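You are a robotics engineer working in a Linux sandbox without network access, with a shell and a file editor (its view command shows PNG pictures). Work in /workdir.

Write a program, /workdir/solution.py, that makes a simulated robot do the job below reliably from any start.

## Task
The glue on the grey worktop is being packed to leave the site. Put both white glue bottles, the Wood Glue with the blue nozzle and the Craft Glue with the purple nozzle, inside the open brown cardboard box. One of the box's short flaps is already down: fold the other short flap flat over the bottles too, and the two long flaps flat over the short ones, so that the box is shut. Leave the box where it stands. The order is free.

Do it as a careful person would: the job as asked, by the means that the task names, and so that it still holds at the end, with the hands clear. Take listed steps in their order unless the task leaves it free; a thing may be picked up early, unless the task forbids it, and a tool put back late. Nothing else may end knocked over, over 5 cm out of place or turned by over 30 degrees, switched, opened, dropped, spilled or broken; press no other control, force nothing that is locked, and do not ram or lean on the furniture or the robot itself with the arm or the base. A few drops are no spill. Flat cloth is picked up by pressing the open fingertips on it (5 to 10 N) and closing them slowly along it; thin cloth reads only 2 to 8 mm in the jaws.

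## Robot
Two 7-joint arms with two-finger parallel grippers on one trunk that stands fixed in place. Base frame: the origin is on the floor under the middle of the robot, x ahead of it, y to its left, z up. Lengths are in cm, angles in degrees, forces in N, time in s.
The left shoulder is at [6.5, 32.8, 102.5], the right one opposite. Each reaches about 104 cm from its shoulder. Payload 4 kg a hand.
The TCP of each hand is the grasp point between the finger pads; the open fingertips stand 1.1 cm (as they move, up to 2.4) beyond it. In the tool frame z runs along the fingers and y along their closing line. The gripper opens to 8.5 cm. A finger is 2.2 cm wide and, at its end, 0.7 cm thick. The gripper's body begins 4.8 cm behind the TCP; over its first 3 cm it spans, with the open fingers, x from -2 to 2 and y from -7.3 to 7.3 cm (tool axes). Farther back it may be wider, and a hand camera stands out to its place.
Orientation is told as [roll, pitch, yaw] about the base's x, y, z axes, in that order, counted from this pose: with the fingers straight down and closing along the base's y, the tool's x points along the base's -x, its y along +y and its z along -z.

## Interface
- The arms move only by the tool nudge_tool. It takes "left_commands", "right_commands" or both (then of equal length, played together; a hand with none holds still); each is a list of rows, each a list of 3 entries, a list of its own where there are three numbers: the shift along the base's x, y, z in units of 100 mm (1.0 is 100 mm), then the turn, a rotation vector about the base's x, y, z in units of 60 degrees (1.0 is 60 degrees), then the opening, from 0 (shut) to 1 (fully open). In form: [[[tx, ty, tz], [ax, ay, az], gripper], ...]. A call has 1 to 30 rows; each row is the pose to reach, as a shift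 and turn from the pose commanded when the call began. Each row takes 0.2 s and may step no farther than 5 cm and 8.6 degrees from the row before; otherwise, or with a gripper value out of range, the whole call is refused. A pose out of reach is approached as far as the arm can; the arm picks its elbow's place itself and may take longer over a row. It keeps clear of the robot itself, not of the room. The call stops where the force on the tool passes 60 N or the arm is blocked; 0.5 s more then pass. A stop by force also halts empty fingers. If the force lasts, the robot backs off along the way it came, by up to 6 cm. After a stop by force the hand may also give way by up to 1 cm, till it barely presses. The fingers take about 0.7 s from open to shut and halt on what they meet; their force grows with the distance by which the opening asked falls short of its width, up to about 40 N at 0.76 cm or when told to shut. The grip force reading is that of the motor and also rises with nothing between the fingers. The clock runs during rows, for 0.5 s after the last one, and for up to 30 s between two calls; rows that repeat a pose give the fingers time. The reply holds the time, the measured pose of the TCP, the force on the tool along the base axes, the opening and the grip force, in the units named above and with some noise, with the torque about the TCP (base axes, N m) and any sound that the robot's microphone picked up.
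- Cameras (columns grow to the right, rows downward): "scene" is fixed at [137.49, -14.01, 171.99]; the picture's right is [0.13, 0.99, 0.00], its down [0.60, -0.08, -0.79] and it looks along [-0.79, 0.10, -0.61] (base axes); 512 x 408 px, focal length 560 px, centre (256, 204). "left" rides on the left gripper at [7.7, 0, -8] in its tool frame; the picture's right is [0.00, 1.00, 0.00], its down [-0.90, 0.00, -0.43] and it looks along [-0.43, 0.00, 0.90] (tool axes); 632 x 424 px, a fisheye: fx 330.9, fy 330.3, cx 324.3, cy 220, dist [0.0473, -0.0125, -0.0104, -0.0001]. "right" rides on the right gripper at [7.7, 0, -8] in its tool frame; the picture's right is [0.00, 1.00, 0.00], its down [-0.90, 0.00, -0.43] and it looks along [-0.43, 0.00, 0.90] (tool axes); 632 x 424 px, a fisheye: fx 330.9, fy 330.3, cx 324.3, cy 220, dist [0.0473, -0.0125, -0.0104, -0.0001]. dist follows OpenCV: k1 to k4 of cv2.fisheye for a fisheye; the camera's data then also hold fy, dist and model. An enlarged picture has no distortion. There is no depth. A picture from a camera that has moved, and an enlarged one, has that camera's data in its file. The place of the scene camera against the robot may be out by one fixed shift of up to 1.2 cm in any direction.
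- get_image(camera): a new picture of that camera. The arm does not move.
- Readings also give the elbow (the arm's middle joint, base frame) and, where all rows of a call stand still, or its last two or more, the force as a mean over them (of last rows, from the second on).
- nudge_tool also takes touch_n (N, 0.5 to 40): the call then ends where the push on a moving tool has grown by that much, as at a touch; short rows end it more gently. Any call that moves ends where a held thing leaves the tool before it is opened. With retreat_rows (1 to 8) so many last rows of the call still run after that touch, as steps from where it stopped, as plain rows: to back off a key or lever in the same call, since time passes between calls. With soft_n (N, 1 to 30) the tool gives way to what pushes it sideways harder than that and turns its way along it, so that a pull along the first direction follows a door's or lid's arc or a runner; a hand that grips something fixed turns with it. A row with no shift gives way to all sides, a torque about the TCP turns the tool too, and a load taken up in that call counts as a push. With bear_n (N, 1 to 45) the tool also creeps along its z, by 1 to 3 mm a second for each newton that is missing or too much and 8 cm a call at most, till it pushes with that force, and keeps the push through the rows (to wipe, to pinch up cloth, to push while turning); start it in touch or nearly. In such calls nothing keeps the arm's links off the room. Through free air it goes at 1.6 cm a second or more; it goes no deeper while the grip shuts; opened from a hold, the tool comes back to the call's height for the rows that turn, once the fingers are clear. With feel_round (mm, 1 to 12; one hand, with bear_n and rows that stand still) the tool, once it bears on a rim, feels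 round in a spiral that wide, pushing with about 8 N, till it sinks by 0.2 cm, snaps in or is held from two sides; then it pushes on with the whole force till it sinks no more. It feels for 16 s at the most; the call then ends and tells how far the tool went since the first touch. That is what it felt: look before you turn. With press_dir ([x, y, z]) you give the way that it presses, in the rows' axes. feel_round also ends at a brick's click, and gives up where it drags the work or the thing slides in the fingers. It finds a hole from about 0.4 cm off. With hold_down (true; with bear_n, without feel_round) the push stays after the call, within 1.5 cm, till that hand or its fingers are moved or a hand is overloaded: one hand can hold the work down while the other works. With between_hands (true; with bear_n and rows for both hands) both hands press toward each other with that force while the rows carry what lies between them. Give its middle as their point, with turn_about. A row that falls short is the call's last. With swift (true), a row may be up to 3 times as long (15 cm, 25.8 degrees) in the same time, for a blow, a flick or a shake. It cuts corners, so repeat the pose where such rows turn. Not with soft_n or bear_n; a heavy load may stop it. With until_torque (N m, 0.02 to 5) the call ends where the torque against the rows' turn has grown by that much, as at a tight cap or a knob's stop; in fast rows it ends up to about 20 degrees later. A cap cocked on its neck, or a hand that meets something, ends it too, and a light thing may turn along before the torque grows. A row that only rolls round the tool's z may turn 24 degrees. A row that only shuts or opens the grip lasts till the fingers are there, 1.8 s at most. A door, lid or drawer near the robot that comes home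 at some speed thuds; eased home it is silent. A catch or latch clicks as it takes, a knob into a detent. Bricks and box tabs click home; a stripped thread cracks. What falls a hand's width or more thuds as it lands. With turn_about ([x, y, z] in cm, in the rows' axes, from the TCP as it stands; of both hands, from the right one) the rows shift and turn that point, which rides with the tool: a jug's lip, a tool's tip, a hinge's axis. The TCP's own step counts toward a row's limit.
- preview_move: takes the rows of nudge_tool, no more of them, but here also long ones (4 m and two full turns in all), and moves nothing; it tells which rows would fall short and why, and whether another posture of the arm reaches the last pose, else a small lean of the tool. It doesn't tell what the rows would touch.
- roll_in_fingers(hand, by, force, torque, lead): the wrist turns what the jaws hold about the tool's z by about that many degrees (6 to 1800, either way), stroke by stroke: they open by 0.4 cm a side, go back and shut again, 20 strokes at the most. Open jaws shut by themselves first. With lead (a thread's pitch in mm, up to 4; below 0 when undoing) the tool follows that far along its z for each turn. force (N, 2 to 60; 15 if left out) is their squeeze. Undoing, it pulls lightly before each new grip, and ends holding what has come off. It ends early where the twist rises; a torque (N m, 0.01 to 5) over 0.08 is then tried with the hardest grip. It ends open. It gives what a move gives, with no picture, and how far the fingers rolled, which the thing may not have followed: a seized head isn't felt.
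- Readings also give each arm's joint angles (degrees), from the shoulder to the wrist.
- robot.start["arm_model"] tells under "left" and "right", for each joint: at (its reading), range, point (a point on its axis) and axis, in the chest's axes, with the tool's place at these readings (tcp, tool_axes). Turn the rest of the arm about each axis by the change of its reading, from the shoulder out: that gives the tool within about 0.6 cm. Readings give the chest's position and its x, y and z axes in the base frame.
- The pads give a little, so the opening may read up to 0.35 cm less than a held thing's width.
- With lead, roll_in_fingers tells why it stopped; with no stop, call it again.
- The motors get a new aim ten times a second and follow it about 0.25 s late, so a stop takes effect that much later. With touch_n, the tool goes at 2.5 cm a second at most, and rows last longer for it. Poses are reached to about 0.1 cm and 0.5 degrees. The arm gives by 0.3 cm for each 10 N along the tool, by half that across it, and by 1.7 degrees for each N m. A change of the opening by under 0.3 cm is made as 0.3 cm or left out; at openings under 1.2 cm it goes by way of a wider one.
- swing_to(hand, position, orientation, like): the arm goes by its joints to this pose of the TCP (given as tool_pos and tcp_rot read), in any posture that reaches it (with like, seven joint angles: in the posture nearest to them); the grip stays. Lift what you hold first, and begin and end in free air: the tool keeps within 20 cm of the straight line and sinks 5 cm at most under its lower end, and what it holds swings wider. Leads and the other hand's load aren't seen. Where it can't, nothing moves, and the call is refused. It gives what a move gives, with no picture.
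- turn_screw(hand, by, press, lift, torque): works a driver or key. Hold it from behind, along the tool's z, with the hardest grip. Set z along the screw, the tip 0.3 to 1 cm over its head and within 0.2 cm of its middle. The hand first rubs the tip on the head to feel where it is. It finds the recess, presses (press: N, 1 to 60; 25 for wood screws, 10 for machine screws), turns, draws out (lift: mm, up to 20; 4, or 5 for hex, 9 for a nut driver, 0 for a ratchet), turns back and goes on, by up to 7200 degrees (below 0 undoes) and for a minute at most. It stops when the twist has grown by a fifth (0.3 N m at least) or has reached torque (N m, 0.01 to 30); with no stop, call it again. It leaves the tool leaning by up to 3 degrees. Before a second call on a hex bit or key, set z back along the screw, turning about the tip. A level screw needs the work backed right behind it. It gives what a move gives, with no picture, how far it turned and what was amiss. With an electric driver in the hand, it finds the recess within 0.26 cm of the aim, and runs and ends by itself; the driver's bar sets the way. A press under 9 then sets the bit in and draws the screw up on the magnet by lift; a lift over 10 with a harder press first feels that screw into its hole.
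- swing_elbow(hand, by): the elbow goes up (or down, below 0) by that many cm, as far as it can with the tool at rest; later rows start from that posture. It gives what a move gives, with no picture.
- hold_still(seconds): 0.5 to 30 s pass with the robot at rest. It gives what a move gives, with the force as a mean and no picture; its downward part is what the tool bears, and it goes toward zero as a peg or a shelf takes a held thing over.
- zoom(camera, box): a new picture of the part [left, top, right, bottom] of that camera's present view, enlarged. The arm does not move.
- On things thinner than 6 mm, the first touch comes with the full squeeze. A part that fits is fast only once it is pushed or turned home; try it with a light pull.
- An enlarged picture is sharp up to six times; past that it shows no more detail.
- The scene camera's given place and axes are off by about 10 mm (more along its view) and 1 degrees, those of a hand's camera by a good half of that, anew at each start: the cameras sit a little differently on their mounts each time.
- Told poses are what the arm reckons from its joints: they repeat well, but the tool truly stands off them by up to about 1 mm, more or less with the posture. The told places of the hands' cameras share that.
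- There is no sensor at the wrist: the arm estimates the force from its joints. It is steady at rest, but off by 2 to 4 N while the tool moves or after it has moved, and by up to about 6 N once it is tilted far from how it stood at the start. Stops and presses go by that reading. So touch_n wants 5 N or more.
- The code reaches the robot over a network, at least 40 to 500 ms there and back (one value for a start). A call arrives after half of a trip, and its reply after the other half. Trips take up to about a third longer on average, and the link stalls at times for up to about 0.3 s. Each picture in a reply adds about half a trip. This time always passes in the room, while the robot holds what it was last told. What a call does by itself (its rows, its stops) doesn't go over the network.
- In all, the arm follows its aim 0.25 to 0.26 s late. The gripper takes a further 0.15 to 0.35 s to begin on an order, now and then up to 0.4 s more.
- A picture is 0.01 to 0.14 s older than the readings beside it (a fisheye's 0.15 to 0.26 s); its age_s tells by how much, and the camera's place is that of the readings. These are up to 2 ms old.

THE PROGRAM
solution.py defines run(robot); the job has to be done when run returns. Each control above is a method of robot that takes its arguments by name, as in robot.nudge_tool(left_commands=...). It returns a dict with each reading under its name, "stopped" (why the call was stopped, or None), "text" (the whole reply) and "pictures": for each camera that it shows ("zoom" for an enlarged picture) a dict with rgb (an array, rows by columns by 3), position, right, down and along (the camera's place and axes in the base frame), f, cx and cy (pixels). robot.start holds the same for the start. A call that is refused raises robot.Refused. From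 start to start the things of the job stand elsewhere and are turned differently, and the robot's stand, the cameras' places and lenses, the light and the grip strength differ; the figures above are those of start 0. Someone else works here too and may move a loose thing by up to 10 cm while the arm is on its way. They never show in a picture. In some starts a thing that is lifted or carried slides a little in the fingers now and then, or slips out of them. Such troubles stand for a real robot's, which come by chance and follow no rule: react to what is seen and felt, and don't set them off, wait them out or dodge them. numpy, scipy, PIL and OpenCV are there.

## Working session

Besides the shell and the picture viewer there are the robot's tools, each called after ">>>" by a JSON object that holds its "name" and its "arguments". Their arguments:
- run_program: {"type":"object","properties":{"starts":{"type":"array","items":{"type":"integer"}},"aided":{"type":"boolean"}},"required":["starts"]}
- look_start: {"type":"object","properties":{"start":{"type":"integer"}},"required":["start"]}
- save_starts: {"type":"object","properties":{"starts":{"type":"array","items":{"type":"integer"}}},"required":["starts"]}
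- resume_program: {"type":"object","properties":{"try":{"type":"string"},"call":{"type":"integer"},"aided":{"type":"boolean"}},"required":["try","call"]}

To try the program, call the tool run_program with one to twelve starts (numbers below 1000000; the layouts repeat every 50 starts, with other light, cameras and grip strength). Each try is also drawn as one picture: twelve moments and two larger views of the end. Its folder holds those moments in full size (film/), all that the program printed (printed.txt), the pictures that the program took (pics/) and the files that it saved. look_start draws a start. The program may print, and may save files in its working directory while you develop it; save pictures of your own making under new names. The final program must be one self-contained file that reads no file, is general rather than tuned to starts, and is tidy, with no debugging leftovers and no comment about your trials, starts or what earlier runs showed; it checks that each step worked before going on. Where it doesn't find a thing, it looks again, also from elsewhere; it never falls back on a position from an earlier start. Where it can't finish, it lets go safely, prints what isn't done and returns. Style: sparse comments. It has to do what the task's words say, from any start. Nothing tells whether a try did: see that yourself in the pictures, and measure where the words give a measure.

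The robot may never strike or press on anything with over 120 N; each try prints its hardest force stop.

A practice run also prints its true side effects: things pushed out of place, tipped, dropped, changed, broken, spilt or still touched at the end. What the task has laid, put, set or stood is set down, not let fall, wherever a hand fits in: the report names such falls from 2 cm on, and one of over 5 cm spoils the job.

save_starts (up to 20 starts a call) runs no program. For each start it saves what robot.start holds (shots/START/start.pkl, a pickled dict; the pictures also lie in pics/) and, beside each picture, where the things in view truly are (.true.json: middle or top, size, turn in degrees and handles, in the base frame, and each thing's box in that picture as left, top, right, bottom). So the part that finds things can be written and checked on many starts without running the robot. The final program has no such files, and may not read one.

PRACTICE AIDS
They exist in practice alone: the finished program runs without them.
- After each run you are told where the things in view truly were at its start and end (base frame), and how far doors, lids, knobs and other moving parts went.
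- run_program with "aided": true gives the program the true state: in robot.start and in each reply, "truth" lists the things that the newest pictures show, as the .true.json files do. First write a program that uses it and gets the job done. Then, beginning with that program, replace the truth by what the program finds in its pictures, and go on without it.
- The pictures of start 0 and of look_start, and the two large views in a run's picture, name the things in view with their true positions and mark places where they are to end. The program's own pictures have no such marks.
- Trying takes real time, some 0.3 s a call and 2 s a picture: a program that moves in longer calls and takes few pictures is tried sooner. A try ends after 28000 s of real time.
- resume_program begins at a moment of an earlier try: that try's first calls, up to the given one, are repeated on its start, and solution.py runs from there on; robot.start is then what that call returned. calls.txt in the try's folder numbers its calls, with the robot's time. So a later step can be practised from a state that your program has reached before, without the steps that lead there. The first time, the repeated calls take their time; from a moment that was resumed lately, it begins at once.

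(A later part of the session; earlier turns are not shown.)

```bash
cd /workdir/dev; cat p3_view.py p3_caps.py
```

```text
# ---------------------------------------------------------------- pictures

MOUNT_SPREAD = np.array([0.4, 0.4, 0.8, 0.4, 0.4, 0.4])


def sample(image, pixels):
    flat = np.float32(pixels).reshape(-1, 2)
    parts = [cv2.remap(image, flat[None, i:i + 30000], None, cv2.INTER_LINEAR, borderMode=cv2.BORDER_REPLICATE)[0]
             for i in range(0, len(flat), 30000)]
    return np.concatenate(parts or [np.zeros((0, *image.shape[2:]))]).reshape(*pixels.shape[:-1], *image.shape[2:])


def hue_and_saturation(lab):
    return heading_of(lab[..., 1:]), np.hypot(lab[..., 1], lab[..., 2]) / (lab[..., 0] + 16)


def brownness(lab):
    hue, saturation = hue_and_saturation(lab)
    return ramp(np.abs(hue - 76), 26, 15) * ramp(saturation, 0.06, 0.14) * ramp(saturation, 0.68, 0.56)


class View:
    """A picture with its camera. A mount is the shift and turn by which a camera is off."""

    def __init__(self, picture, camera, mounts, robot_spheres):
        self.camera, self.mounts, self.robot_spheres = camera, mounts, robot_spheres
        self.rgb = np.ascontiguousarray(picture["rgb"], np.uint8)
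        self.origin = np.array(picture["position"], float)
        self.axes = np.column_stack([picture[k] for k in ("right", "down", "along")]).astype(float)
        self.focal = np.array([picture["f"], picture.get("fy", picture["f"])], float)
        self.centre = np.array([picture["cx"], picture["cy"]], float)
        self.size = np.array(self.rgb.shape[1::-1])
        self.dist = picture.get("dist")
        self.lab = cv2.cvtColor(cv2.GaussianBlur(np.float32(self.rgb) / 255, (0, 0), 0.7), cv2.COLOR_RGB2Lab)
        light = self.lab[..., :1] + 16
        tint = (self.lab[..., 1:] / light)[::4, ::4].reshape(-1, 2)
        greys = tint[(np.linalg.norm(tint, axis=1) < 0.14) & (light[::4, ::4].ravel() > 45)]
        if len(greys) > 800:
            self.lab[..., 1:] -= light * np.median(greys, axis=0)

    def frame(self, mount=None):
        mount = self.mounts[self.camera] if mount is None else mount
        turn = Rotation.from_rotvec(mount[3:], degrees=True).as_matrix()
        return self.origin + self.axes @ mount[:3], self.axes @ turn

    @property
    def eye(self):
        return self.frame()[0]

    def bend(self, angle):
        return angle * np.polyval([*self.dist[::-1], 1.0], angle * angle)

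    def project(self, points, mount=None):
        eye, axes = self.frame(mount)
        p = (points - eye) @ axes
        if self.dist is None:
            return p[..., :2] / np.maximum(p[..., 2:], 1e-3) * self.focal + self.centre
        radius = np.maximum(np.linalg.norm(p[..., :2], axis=-1, keepdims=True), 1e-9)
        angle = np.minimum(np.arctan2(radius, p[..., 2:]), 1.45)
        return p[..., :2] / radius * self.bend(angle) * self.focal + self.centre

    def rays(self, pixels):
        p = (pixels - self.centre) / self.focal
        if self.dist is not None:
            radius = np.maximum(np.linalg.norm(p, axis=-1, keepdims=True), 1e-9)
            angles = np.linspace(0, 1.45, 400)
            p = p / radius * np.tan(np.interp(radius, self.bend(angles), angles))
        return unit(np.concatenate([p, np.ones_like(p[..., :1])], -1)) @ self.frame()[1].T

    def within(self, pixels, border=2):
        return ((pixels > border) & (pixels < self.size - 1 - border)).all(-1)

    def behind(self, points, spheres):
        middles, radii = spheres[:, :3] - self.eye, spheres[:, 3]
        sight = points - self.eye
        nearest = unit(sight) @ middles.T
        along = np.clip(nearest, 0, np.linalg.norm(sight, axis=-1)[..., None])
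        return (dot(middles, middles) - 2 * along * nearest + along ** 2 < radii ** 2).any(-1)

    def shows(self, points, box, slack=0.8):
        sight = points - self.eye
        return (self.within(self.project(points)) & ~self.behind(points, self.robot_spheres)
                & (box.first_hit(self.eye, unit(sight)) > np.linalg.norm(sight, axis=-1) - slack))


# ---------------------------------------------------------------- finding the box

class Outline:
    """Points on the edges that the box should show in a view, and where the picture has them."""

    def __init__(self, view, box, parts=range(5), spacing=1.2):
        eye, rows = view.eye, []
        middles, frames, halves = box.slabs()
        for part in parts:
            half, seen_from = halves[part], (eye - middles[part]) @ frames[part]
            for i, j, k in ((0, 1, 2), (1, 2, 0), (2, 0, 1)):
                for sj, sk in ((1, 1), (1, -1), (-1, 1), (-1, -1)):
                    if half[i] > 1 and (sj * seen_from[j] > half[j]) != (sk * seen_from[k] > half[k]):
                        row = np.zeros((int(2 * half[i] / spacing), 5))
                        row[:, i] = np.linspace(0.8 - half[i], half[i] - 0.8, len(row))
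                        row[:, [j, k, 3, 4]] = sj * half[j], sk * half[k], part, i
                        rows.append(row)
        rows = np.vstack(rows)
        self.view, self.local, self.part = view, rows[:, :3], rows[:, 3].astype(int)
        points = self.points(box)
        tangents = frames[self.part, :, rows[:, 4].astype(int)]
        outward = unit(np.cross(tangents, points - eye))
        outward *= np.sign(dot(outward, points - middles[self.part]))[:, None]
        self.pixels = view.project(points)
        along = unit(view.project(points + 0.2 * tangents) - self.pixels)
        self.normals = along[:, ::-1] * [1, -1]
        self.normals *= np.sign(dot(self.normals, view.project(points + 0.2 * outward) - self.pixels))[:, None]
        distance = np.linalg.norm(points - eye, axis=1)
        behind = box.first_hit(eye, unit(points + 0.9 * outward - eye)) - distance
        keep = view.shows(points, box) & (behind > 2.5) & view.within(self.pixels, 6)
        self.trust = np.where(behind > 200, 1.0, 0.5)
        # the rim and the seams show as edges however the flaps stand, so what lines up with them proves nothing
        to_rim = (WORKTOP + FLAPS[1, 2] - eye[2]) / np.minimum(points[:, 2:] - eye[2], -1e-3)
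        u, v, _ = np.abs(box.local(eye + to_rim * (points - eye))).T
        lines = np.abs([u - BOX_HALF[0], v - BOX_HALF[1], u - FLAPS[0, 1] + FLAPS[0, 4], v]).min(0)
        self.proof = self.trust * ((lines > 1.0) | (u > BOX_HALF[0] + 1) | (v > BOX_HALF[1] + 1))
        for name in ("local", "part", "pixels", "normals", "trust", "proof"):
            setattr(self, name, getattr(self, name)[keep])

    def points(self, box):
        middles, frames, _ = box.slabs()
        return middles[self.part] + np.einsum("nij,nj->ni", frames[self.part], self.local)

    def match(self, reach):
        """The offset of the likeliest edge along each normal, and how clear that edge is."""
        self.reach, steps = reach, np.arange(-reach - 4, reach + 5)
        line = self.pixels[:, None] + steps[:, None] * self.normals[:, None]
        side = 1.2 * self.normals[:, None, ::-1] * [1, -1]
        lab = sum(sample(self.view.lab, line + k * side) for k in (-1, 0, 1)) / 3
        change = (lab[:, 2:-4] - lab[:, 4:-2]) * [0.6, 1, 1]
        contrast = np.linalg.norm(change, axis=-1)
        brown = brownness(lab)
        inner, outer = brown[:, :-6], brown[:, 6:]
        clear = contrast / (contrast + 4) * (0.15 + 0.85 * inner) * (1 - 0.4 * outer * (self.trust[:, None] > 0.9))
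        peak = (contrast[:, 1:-1] >= contrast[:, :-2]) & (contrast[:, 1:-1] >= contrast[:, 2:])
        best = np.argmax(peak * clear[:, 1:-1] * np.exp(-0.5 * (steps[4:-4] / (1.2 * reach)) ** 2), 1)
        rows = np.arange(len(best))
        a, b, c = (contrast[rows, best + k] for k in range(3))
        self.offsets = best - reach + np.clip(0.5 * (c - a) / np.maximum(2 * b - a - c, 1e-6), -0.5, 0.5)
        self.clarity = peak[rows, best] * ramp(clear[rows, best + 1], 0.1, 0.5)
        return self

    def found(self):
        return self.clarity * ramp(np.abs(self.offsets) / self.reach, 0.73, 0.4)

    def misses(self, box, mount):
        return dot(self.view.project(self.points(box), mount) - self.pixels, self.normals) - self.offsets


def fit_box(views, box, spread, reaches, cameras=()):
    """Fits the box, and the mounts of these cameras, to the edges in the views."""
    mounts = views[0].mounts
    values = np.concatenate([box.values()] + [mounts[c] for c in cameras])
    prior = np.r_[box.values(), np.zeros(6 * len(cameras))]
    spread = np.concatenate([spread] + [MOUNT_SPREAD * (2.2 if c == "scene" else 1) for c in cameras])

    def misses(v, outlines):
        tried = dict(mounts, **dict(zip(cameras, v[7:].reshape(-1, 6))))
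        return np.concatenate([o.misses(Box(*v[:3], v[3:7]), tried[o.view.camera]) for o in outlines])

    for reach in reaches:
        outlines = [Outline(view, box).match(reach) for view in views]
        trust = np.concatenate([o.trust * o.clarity for o in outlines])
        miss = misses(values, outlines)
        jac = np.column_stack([misses(values + 0.01 * e, outlines) - miss for e in np.eye(len(values))]) / 0.01
        step = np.zeros(len(values))
        for width in np.geomspace(reach, max(0.8, reach / 6), 8):
            weight = trust / (1 + ((miss + jac @ step) / width) ** 2) ** 2 / (2 + width ** 2)
            step = -np.linalg.solve((jac.T * weight) @ jac + np.diag(spread ** -2.0),
                                    jac.T @ (weight * miss) + (values - prior) / spread ** 2)
        values = values + step
        values[3:7] = np.clip(values[3:7], FLAT, FULLY_OPEN)
        box = Box(*values[:3], values[3:7])
        mounts.update(zip(cameras, values[7:].reshape(-1, 6)))
    return box


def agreement(views, box, parts=range(5), reach=3):
    """How many of the box's expected edge points the views show, and how many there are."""
    outlines = [Outline(view, box, parts).match(reach) for view in views]
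    return sum(o.found() @ o.proof for o in outlines), sum(o.proof.sum() for o in outlines)


def merit(views, box, parts=range(5), reach=3):
    found, expected = agreement(views, box, parts, reach)
    return found - 0.35 * expected


def face_points(box, flap):
    hinge, along, up, _ = box.flap_frame(flap, box.angles[flap])
    s, r = np.meshgrid(np.linspace(-0.92, 0.92, 16) * FLAPS[flap, 3], np.linspace(0.1, 0.9, 7) * FLAPS[flap, 4])
    return hinge + s.reshape(-1, 1) * along + r.reshape(-1, 1) * up


def flap_merits(view, box, flap, angles):
    """How well a view bears out each angle: by the flap's edges, and by cardboard showing where
    otherwise the room or the dark inside of the box would."""
    faces = np.vstack([face_points(box, other) for other in range(4)])
    faces = faces[view.shows(faces, box)]
    lit = np.percentile(sample(view.lab[..., 0], view.project(faces)), 70) if len(faces) else 60
    merits = []
    for angle in angles:
        tried = box.with_angle(flap, angle)
        points = face_points(tried, flap)
        rays, lab = unit(points - view.eye), sample(view.lab, view.project(points))
        beyond = tried.first_hit(view.eye, rays, skip=flap)
        u, v, height = box.local(view.eye + (beyond[:, None] - 0.3) * rays).T
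        inside = (np.abs(u) < BOX_HALF[0]) & (np.abs(v) < BOX_HALF[1]) & (height < 16)
        brown = brownness(lab)
        evidence = (beyond > 1e3) * (1.6 * brown - 1.2) + inside * (2 * brown * ramp(lab[:, 0] / lit, 0.5, 0.75) - 1)
        weight = view.shows(points, tried) * np.abs(rays @ tried.flap_frame(flap, angle)[3])
        merits.append(merit([view], tried, [flap], 4) + evidence @ weight)
    return np.array(merits)


def likely_boxes(view, like, places, yaws, count):
    """The places and turns at which a box with these flap angles best fits the brown in a view."""
    lab = cv2.GaussianBlur(view.lab, (0, 0), 1.5)
    brown = np.float32(brownness(view.lab))
    places = places[sample(cv2.GaussianBlur(brown, (0, 0), 12), view.project(places + 20 * UP)) > 0.15]
    brown = cv2.GaussianBlur(brown, (0, 0), 1.5)
    middles, frames, halves = Box(0, 0, 0, like.angles).slabs()
    run = np.linspace(-0.8, 0.8, 6)
    rim = np.array([(s, 1, 0, 1) for s in run] + [(e, s, e, 0) for e in (1, -1) for s in run[::2] + 0.2])
    pairs = np.concatenate([middles[f] + (rim[:, :2] * halves[f, :2] + d * rim[:, 2:])[None] @ frames[f, :, :2].T
                            for f in range(4) for d in (-1.6, 1.6)]).reshape(4, 2, -1, 3)
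    scores = []
    for yaw in yaws:
        pixels = view.project((pairs @ Box(0, 0, yaw).axes.T)[None] + (places * [1, 1, 0])[:, None, None, None])
        b, colour = sample(brown, pixels), sample(lab, pixels)
        step = np.linalg.norm((colour[:, :, 0] - colour[:, :, 1]) * [0.6, 1, 1], axis=-1)
        edges = b[:, :, 0] * (0.7 + ramp(step, 2, 14) - 0.3 * b[:, :, 1])
        scores.append((edges * view.within(pixels[:, :, 0])).mean((1, 2)))
    scores, boxes = np.array(scores), []
    while len(boxes) < count and scores.size and scores.max() > 0:
        turn, place = np.unravel_index(np.argmax(scores), scores.shape)
        boxes.append(Box(*places[place, :2], yaws[turn], like.angles))
        scores[np.ix_(np.abs(wrap(yaws - yaws[turn])) < 18, np.linalg.norm(places - places[place], axis=1) < 6)] = 0
    return boxes


def search_box(views, like, centre, radius, yaws, cameras=()):
    """The best-fitting box within that radius, and the share of its edges that is seen."""
    grid = np.arange(-radius, radius + 1, 2.0)
    places = np.stack(np.broadcast_arrays(centre[0] + grid[:, None], centre[1] + grid, WORKTOP), -1).reshape(-1, 3)
    mounts = views[0].mounts
    before, best = dict(mounts), (0.0, None, dict(mounts))
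    for box in [box for view in views[:2] for box in likely_boxes(view, like, places, yaws, 8 // len(views[:2]))]:
        box = fit_box(views, box, np.array([4, 4, 8, 1, 1, 1, 0.01]), (14, 9, 6, 4), cameras)
        found, expected = agreement(views, box)
        best = max(best, (found / (expected + 20), box, dict(mounts)), key=lambda item: item[0])
        mounts.update(before)
    mounts.update(best[2])
    return best[:2]


# ---------------------------------------------------------------- finding the bottles

BOTTLES = {"Wood Glue": -82.0, "Craft Glue": -52.0}  # hue of the cap
# the rims that outline cap and nozzle: height, radius, and how far back the neck lets them show
CAP_RIMS = np.array([[13.3, CAP_RADIUS, 0.2], [14.75, CAP_RADIUS, -1], [17.5, 0.3, -1]])
COMPASS = level(np.arange(0, 360, 20.0))[:, :2]


class Blob:
    """A patch of a cap's colour, by how far it reaches in each direction of the compass."""

    def __init__(self, view, pixels, box):
        self.view, self.pixel = view, pixels.mean(0)
        self.ray = view.rays(self.pixel)
        pixel_angle = np.sqrt(np.linalg.norm(np.cross(*(view.rays(self.pixel + np.eye(2)) - self.ray))))
        self.distance = np.sqrt(7.5 / len(pixels)) / pixel_angle
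        self.guess = view.eye + self.distance * self.ray
        self.tolerance = 0.45 + 0.045 / (self.distance * pixel_angle)
        farthest = pixels[np.argmax(pixels @ COMPASS.T, 0)]
        self.extent = dot(farthest, COMPASS) + 0.5
        # the cap may go on where it fades into shadow or passes behind something
        beyond = farthest + 3 * COMPASS
        light = view.lab[..., 0]
        fading = sample(light, beyond) < min(0.6 * np.median(sample(light, pixels)), 16)
        hidden = box.first_hit(view.eye, view.rays(beyond)) < 0.85 * self.distance - 2
        self.sure = view.within(beyond) & ~fading & ~hidden

    def misses(self, caps, axes):
        beside = unit(np.cross(axes, self.ray))[:, None]
        facing = np.cross(axes[:, None], beside)
        rims = [(caps + (height - CAP_HEIGHT) * axes)[:, None]
                + radius * (COMPASS[:, :1] * beside + np.maximum(COMPASS[:, 1:], hidden) * facing)
                for height, radius, hidden in CAP_RIMS]
        rims[2] -= np.clip(0.01 * self.distance - 0.15, 0, 0.5) * axes[:, None]  # blur eats the thin tip
        miss = (self.view.project(np.concatenate(rims, 1)) @ COMPASS.T).max(1) - self.extent
        return np.where(self.sure | (miss < 0), miss, 0.4 * np.log1p(np.abs(miss) / self.tolerance) * self.tolerance)


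def cap_blobs(view, name, box):
    hue, saturation = hue_and_saturation(view.lab)
    chroma = view.lab[..., 1:] @ level(BOTTLES[name])[:2]
    mask = np.uint8((np.abs(hue - BOTTLES[name]) < 14) & (saturation > 0.33) & (chroma > 6))
    labels, _ = ndimage.label(cv2.morphologyEx(mask, cv2.MORPH_CLOSE, np.ones((3, 3))))
    blobs = []
    for k, window in enumerate(ndimage.find_objects(labels), 1):
        window = tuple(slice(max(s.start - 3, 0), s.stop + 3) for s in window)
        core, strength = labels[window] == k, chroma[window]
        if core.sum() >= 15:
            least = np.maximum(0.45 * ndimage.maximum_filter(strength, 5), 0.25 * np.median(strength[core]))
            patch = ndimage.binary_dilation(core, iterations=2) & (strength > least)
            patch = ndimage.binary_opening(patch, np.ones((2, 2)))
            if patch.sum() >= 15:
                blobs.append(Blob(view, np.argwhere(patch)[:, ::-1] + [window[1].start, window[0].start], box))
    return sorted(blobs, key=lambda blob: blob.distance)


def soften(residual, width):
    return residual / (1 + (residual / width) ** 2) ** 0.3


def unrest(box, caps, axes):
    """How far bottles are from standing or lying on what is under them."""
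    above = caps[:, 2] - box.support(caps - 7 * axes)
    standing = np.c_[(above - CAP_HEIGHT) / 0.2, (axes - UP) / 0.02]
    lying = np.c_[(above - 2.5) / 0.6, axes * [0, 0, 25]]
    off = np.where((dot(standing, standing) < 20 * dot(lying, lying))[:, None], standing, lying)
    return off / np.sqrt(1 + dot(off, off) / 12)[:, None]


def fit_cap(blobs, seeds, box):
    """The bottle whose cap best explains the blobs, and the misfit in each view."""
    def judge(v):
        score, axes = Score(len(v)), unit(v[:, 3:])
        score.cost(10 * (np.linalg.norm(v[:, 3:], axis=1) - 1))
        score.cost(unrest(box, v[:, :3], axes) * np.sqrt(len(blobs)))
        for blob in blobs:
            score.cost(0.6 * soften(blob.misses(v[:, :3], axes) / blob.tolerance, 1.5))
        return score

    v = optimise(judge, seeds, np.array([0.6, 0.6, 0.6, 0.2, 0.2, 0.2]), min(5, len(seeds)), 16)[0]
    misses = [blob.misses(v[None, :3], unit(v[None, 3:])) / blob.tolerance for blob in blobs]
    misfits = [np.hypot(np.sqrt(np.mean(m ** 2)), 2 * (1 - blob.sure.mean())) for m, blob in zip(misses, blobs)]
    return Bottle(v[:3], v[3:]), misfits


def crossing(a, b):
    """Where the sight lines to two blobs meet, if they can be of the same cap."""
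    depths = np.linalg.lstsq(np.c_[a.ray, -b.ray], b.view.eye - a.view.eye, rcond=None)[0]
    if np.linalg.norm(b.view.eye - a.view.eye) < 0.06 * a.distance or abs(a.ray @ b.ray) > 0.999:
        depths = np.array([a.distance, (a.guess - b.view.eye) @ b.ray])
    ends = [blob.view.eye + depth * blob.ray for blob, depth in zip((a, b), depths)]
    sizes = depths / [a.distance, b.distance]
    meet = np.linalg.norm(ends[0] - ends[1]) < 1.5 and 0.55 < min(sizes) <= max(sizes) < 1.3
    return np.mean(ends, 0) if meet else None


def sightings(name, views, box):
    """The bottles that these views may show, as (score, bottle), the likeliest first."""
    def plausible(blob):
        nearer = blob.view.eye + 0.6 * blob.distance * blob.ray
        return np.linalg.norm(nearer[:2]) < 125 and WORKTOP - 3 < nearer[2] and blob.guess[2] < WORKTOP + 45

    blobs = [list(filter(plausible, cap_blobs(view, name, box)))[:6] for view in views]
    axes = np.vstack([UP, level(np.arange(0.0, 360, 30))])
    used, found = set(), []
    for blob in sorted((blob for some in blobs for blob in some), key=lambda blob: blob.distance)[:24]:
        if blob in used:
            continue
        group, places = [blob], [blob.guess]
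        for some in blobs:
            matches = [(other, crossing(blob, other)) for other in some if other.view is not blob.view]
            matches = [match for match in matches if match[1] is not None]
            if matches:
                other, place = min(matches, key=lambda match: np.linalg.norm(match[1] - blob.guess))
                group.append(other)
                places.append(place)
        middle = np.median(places[len(places) > 1:], axis=0)
        seeds = [np.c_[middle + back * blob.distance * blob.ray - 0.4 * axes, axes] for back in (0, -0.1, -0.2)]
        bottle, misfits = fit_cap(group, np.vstack(seeds), box)
        fitting = [(other, misfit) for other, misfit in zip(group, misfits) if misfit < 2.0]
        used.update(other for other, _ in fitting)
        points = np.array([bottle.cap, bottle.at(16.0)])
        wanting = [view for view in views if view.shows(points, box).all() and all(b.view is not view for b in group)]
        uneasy = np.linalg.norm(unrest(box, bottle.cap[None], bottle.axis[None])) > 2.5
        score = sum((1 - 0.3 * misfit) * np.clip(45 / other.distance, 0.4, 2.0) for other, misfit in fitting)
        score -= 0.4 * len(wanting) + 0.5 * uneasy + 0.15 * (not bottle.standing())
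        if score > 0 and WORKTOP < bottle.cap[2] < WORKTOP + 42 and np.linalg.norm(bottle.cap[:2]) < 130:
            if not uneasy:
                bottle.axis = UP if bottle.standing() else level(heading_of(bottle.axis))
            found.append((score, bottle))
    return sorted(found, key=lambda item: -item[0])


def missing(name, bottle, view, box):
    """Whether a view that should show this bottle's cap has nothing of its colour there."""
    points = np.array([bottle.cap, bottle.at(16.0)])
    if not view.shows(points, box).all() or view.behind(points, bottle.spheres()[:-1]).any():
        return False
    return all(np.linalg.norm(np.cross(blob.ray, bottle.cap - view.eye)) > 2.5 for blob in cap_blobs(view, name, box))


# ---------------------------------------------------------------- what else is on the worktop

def stereo_points(a, b, box, bottles):
    """Points on what two views from side by side both show, but for the box and the bottles."""
    right = unit(b.eye - a.eye)
    down = unit(np.cross(a.axes[:, 2], right))
    columns, rows = np.meshgrid(np.arange(-400.0, 330) / 260, np.arange(-200.0, 170) / 260)
    rays = columns[..., None] * right + rows[..., None] * down + np.cross(right, down)
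    pixels = [view.project(view.eye + rays) for view in (a, b)]
    images = [sample(cv2.GaussianBlur(view.rgb, (0, 0), 0.8), p) for view, p in zip((a, b), pixels)]
    matcher = cv2.StereoSGBM_create(0, 80, 7, 1200, 9000, 1, 31, 12, 250, 1, cv2.STEREO_SGBM_MODE_HH4)
    disparity = matcher.compute(*images) / 16
    rays, disparity, pixels = rays[::2], disparity[::2], pixels[0][::2]
    coarse = unit(rays[::2, ::4])
    spheres = np.vstack([a.robot_spheres] + [bottle.spheres() for bottle in bottles])
    known = (box.first_hit(a.eye, coarse) < 200) | a.behind(a.eye + 90 * coarse, spheres)
    known = ndimage.binary_dilation(known, iterations=2).repeat(2, 0).repeat(4, 1)[:rays.shape[0], :rays.shape[1]]
    valid = (disparity > 8) & a.within(pixels, 6) & ~known
    rays, disparity, span = rays[valid], disparity[valid], 260 * np.linalg.norm(b.eye - a.eye)
    # the worktop's known height takes out the small turn between the two views
    excess = disparity - span * rays[:, 2] / (WORKTOP - a.eye[2])
    level_with, offset = np.abs(excess) < 2.5, 0.0
    terms = np.c_[np.ones(len(rays)), rays @ right, rays @ down]
    if level_with.sum() > 3000:
        offset = np.median(excess[level_with])
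        for width in (1.0, 0.6, 0.4):
            level_with = np.abs(excess - offset) < width
            offset = terms @ np.linalg.lstsq(terms[level_with], excess[level_with], rcond=None)[0]
    points = a.eye + rays * (span / (disparity - offset))[:, None]
    points = points[(points[:, 2] > WORKTOP - 1.5) & (points[:, 2] < WORKTOP + 34)]
    return points[b.within(b.project(points), 6) & ~b.behind(points, b.robot_spheres)]


class Worktop:
    """A map of the bare worktop and of the other things on it."""
    CELL, CELLS, LAYERS = 2.0, 140, 24

    def __init__(self):
        self.heights = np.zeros((self.CELLS, self.CELLS))
        self.bare = np.zeros((self.CELLS, self.CELLS), bool)
        self.gaps = self.inland = None

    def cell(self, coordinate):
        return coordinate / self.CELL + self.CELLS / 2

    def add(self, points, world):
        """Takes in seen points, but for those on the things that the world already holds."""
        points = points[(np.linalg.norm(points[:, :2], axis=1) < 135) & (world.distance(points.T) > 2.2)]
        cells = tuple(np.rint(self.cell(points[:, :2])).astype(int).T)
        counts = np.zeros((self.CELLS, self.CELLS, self.LAYERS))
        np.add.at(counts, cells + (np.rint(np.maximum(points[:, 2] - WORKTOP - 0.3, 0) / self.CELL).astype(int),), 1)
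        solid = (counts >= 5) & (ndimage.uniform_filter(counts * (np.arange(self.LAYERS) > 0), 3) * 27 >= 30)
        groups, _ = ndimage.label(ndimage.binary_dilation(solid & (np.arange(self.LAYERS) > 0)), np.ones((3, 3, 3)))
        solid &= np.isin(groups, groups[..., :4]) | (np.bincount(groups.ravel()) > 90)[groups]
        heights = (solid * np.arange(self.LAYERS)).max(2) * self.CELL
        seen = (heights > 0) | (counts[..., 0] >= 4)
        self.heights[seen], self.bare[seen] = heights[seen], heights[seen] == 0
        taken = np.nonzero(self.heights)
        tops = np.vstack([(np.array(taken) - self.CELLS / 2) * self.CELL, WORKTOP + self.heights[taken]])
        self.heights[taken] *= world.distance(tops) > 1.5
        filled = (np.arange(self.LAYERS) * self.CELL <= self.heights[..., None]) & (self.heights[..., None] > 0)
        self.gaps = np.float32(ndimage.distance_transform_edt(~filled) - 0.3) * self.CELL if filled.any() else None
        top = np.argwhere(ndimage.binary_opening(self.bare, np.ones((2, 2))))
        corners = self.cell(world.box.place(*(BOX_HALF * [[1, 1], [1, -1], [-1, 1], [-1, -1]]).T, 0.0)[:, :2])
        hull = cv2.convexHull(np.int32(np.vstack([top, corners]))[:, ::-1].copy())
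        inside = cv2.fillConvexPoly(np.zeros(self.bare.shape, np.uint8), hull, 1)
        self.inland = self.CELL * (ndimage.distance_transform_edt(inside) - ndimage.distance_transform_edt(1 - inside))

    def distance(self, points):
        """From the other things, for points laid out as [..., xyz, n]."""
        x, y, z = (points[..., i, :] for i in range(3))
        gap, low = np.full(x.shape, 20, np.float32), z < WORKTOP + self.heights.max() + 9
        if self.gaps is not None:
            cells = [self.cell(x[low]), self.cell(y[low]), (z[low] - WORKTOP) / self.CELL]
            gap[low] = ndimage.map_coordinates(self.gaps, cells, order=1, mode="nearest")
        return gap

    def from_edge(self, points):
        cells = np.moveaxis(self.cell(points[..., :2]), -1, 0)
        return ndimage.map_coordinates(self.inland, cells, order=1, mode="nearest")

    def unseen(self, point):
        """Whether much of the worktop round this point has not been seen yet."""
        near = tuple(slice(int(c) - 4, int(c) + 5) for c in self.cell(point[:2]))
        return np.mean(~self.bare[near] & (self.heights[near] == 0) & (self.inland[near] > 0)) > 0.25

    def free(self, points):
        """Whether a bottle could stand there."""
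        roomy = ndimage.uniform_filter(np.float32(self.bare), 5)
        cells = self.cell(points[:, :2]).T
        return (ndimage.map_coordinates(roomy, cells, order=1) > 0.6) & (self.from_edge(points) > 7)
```

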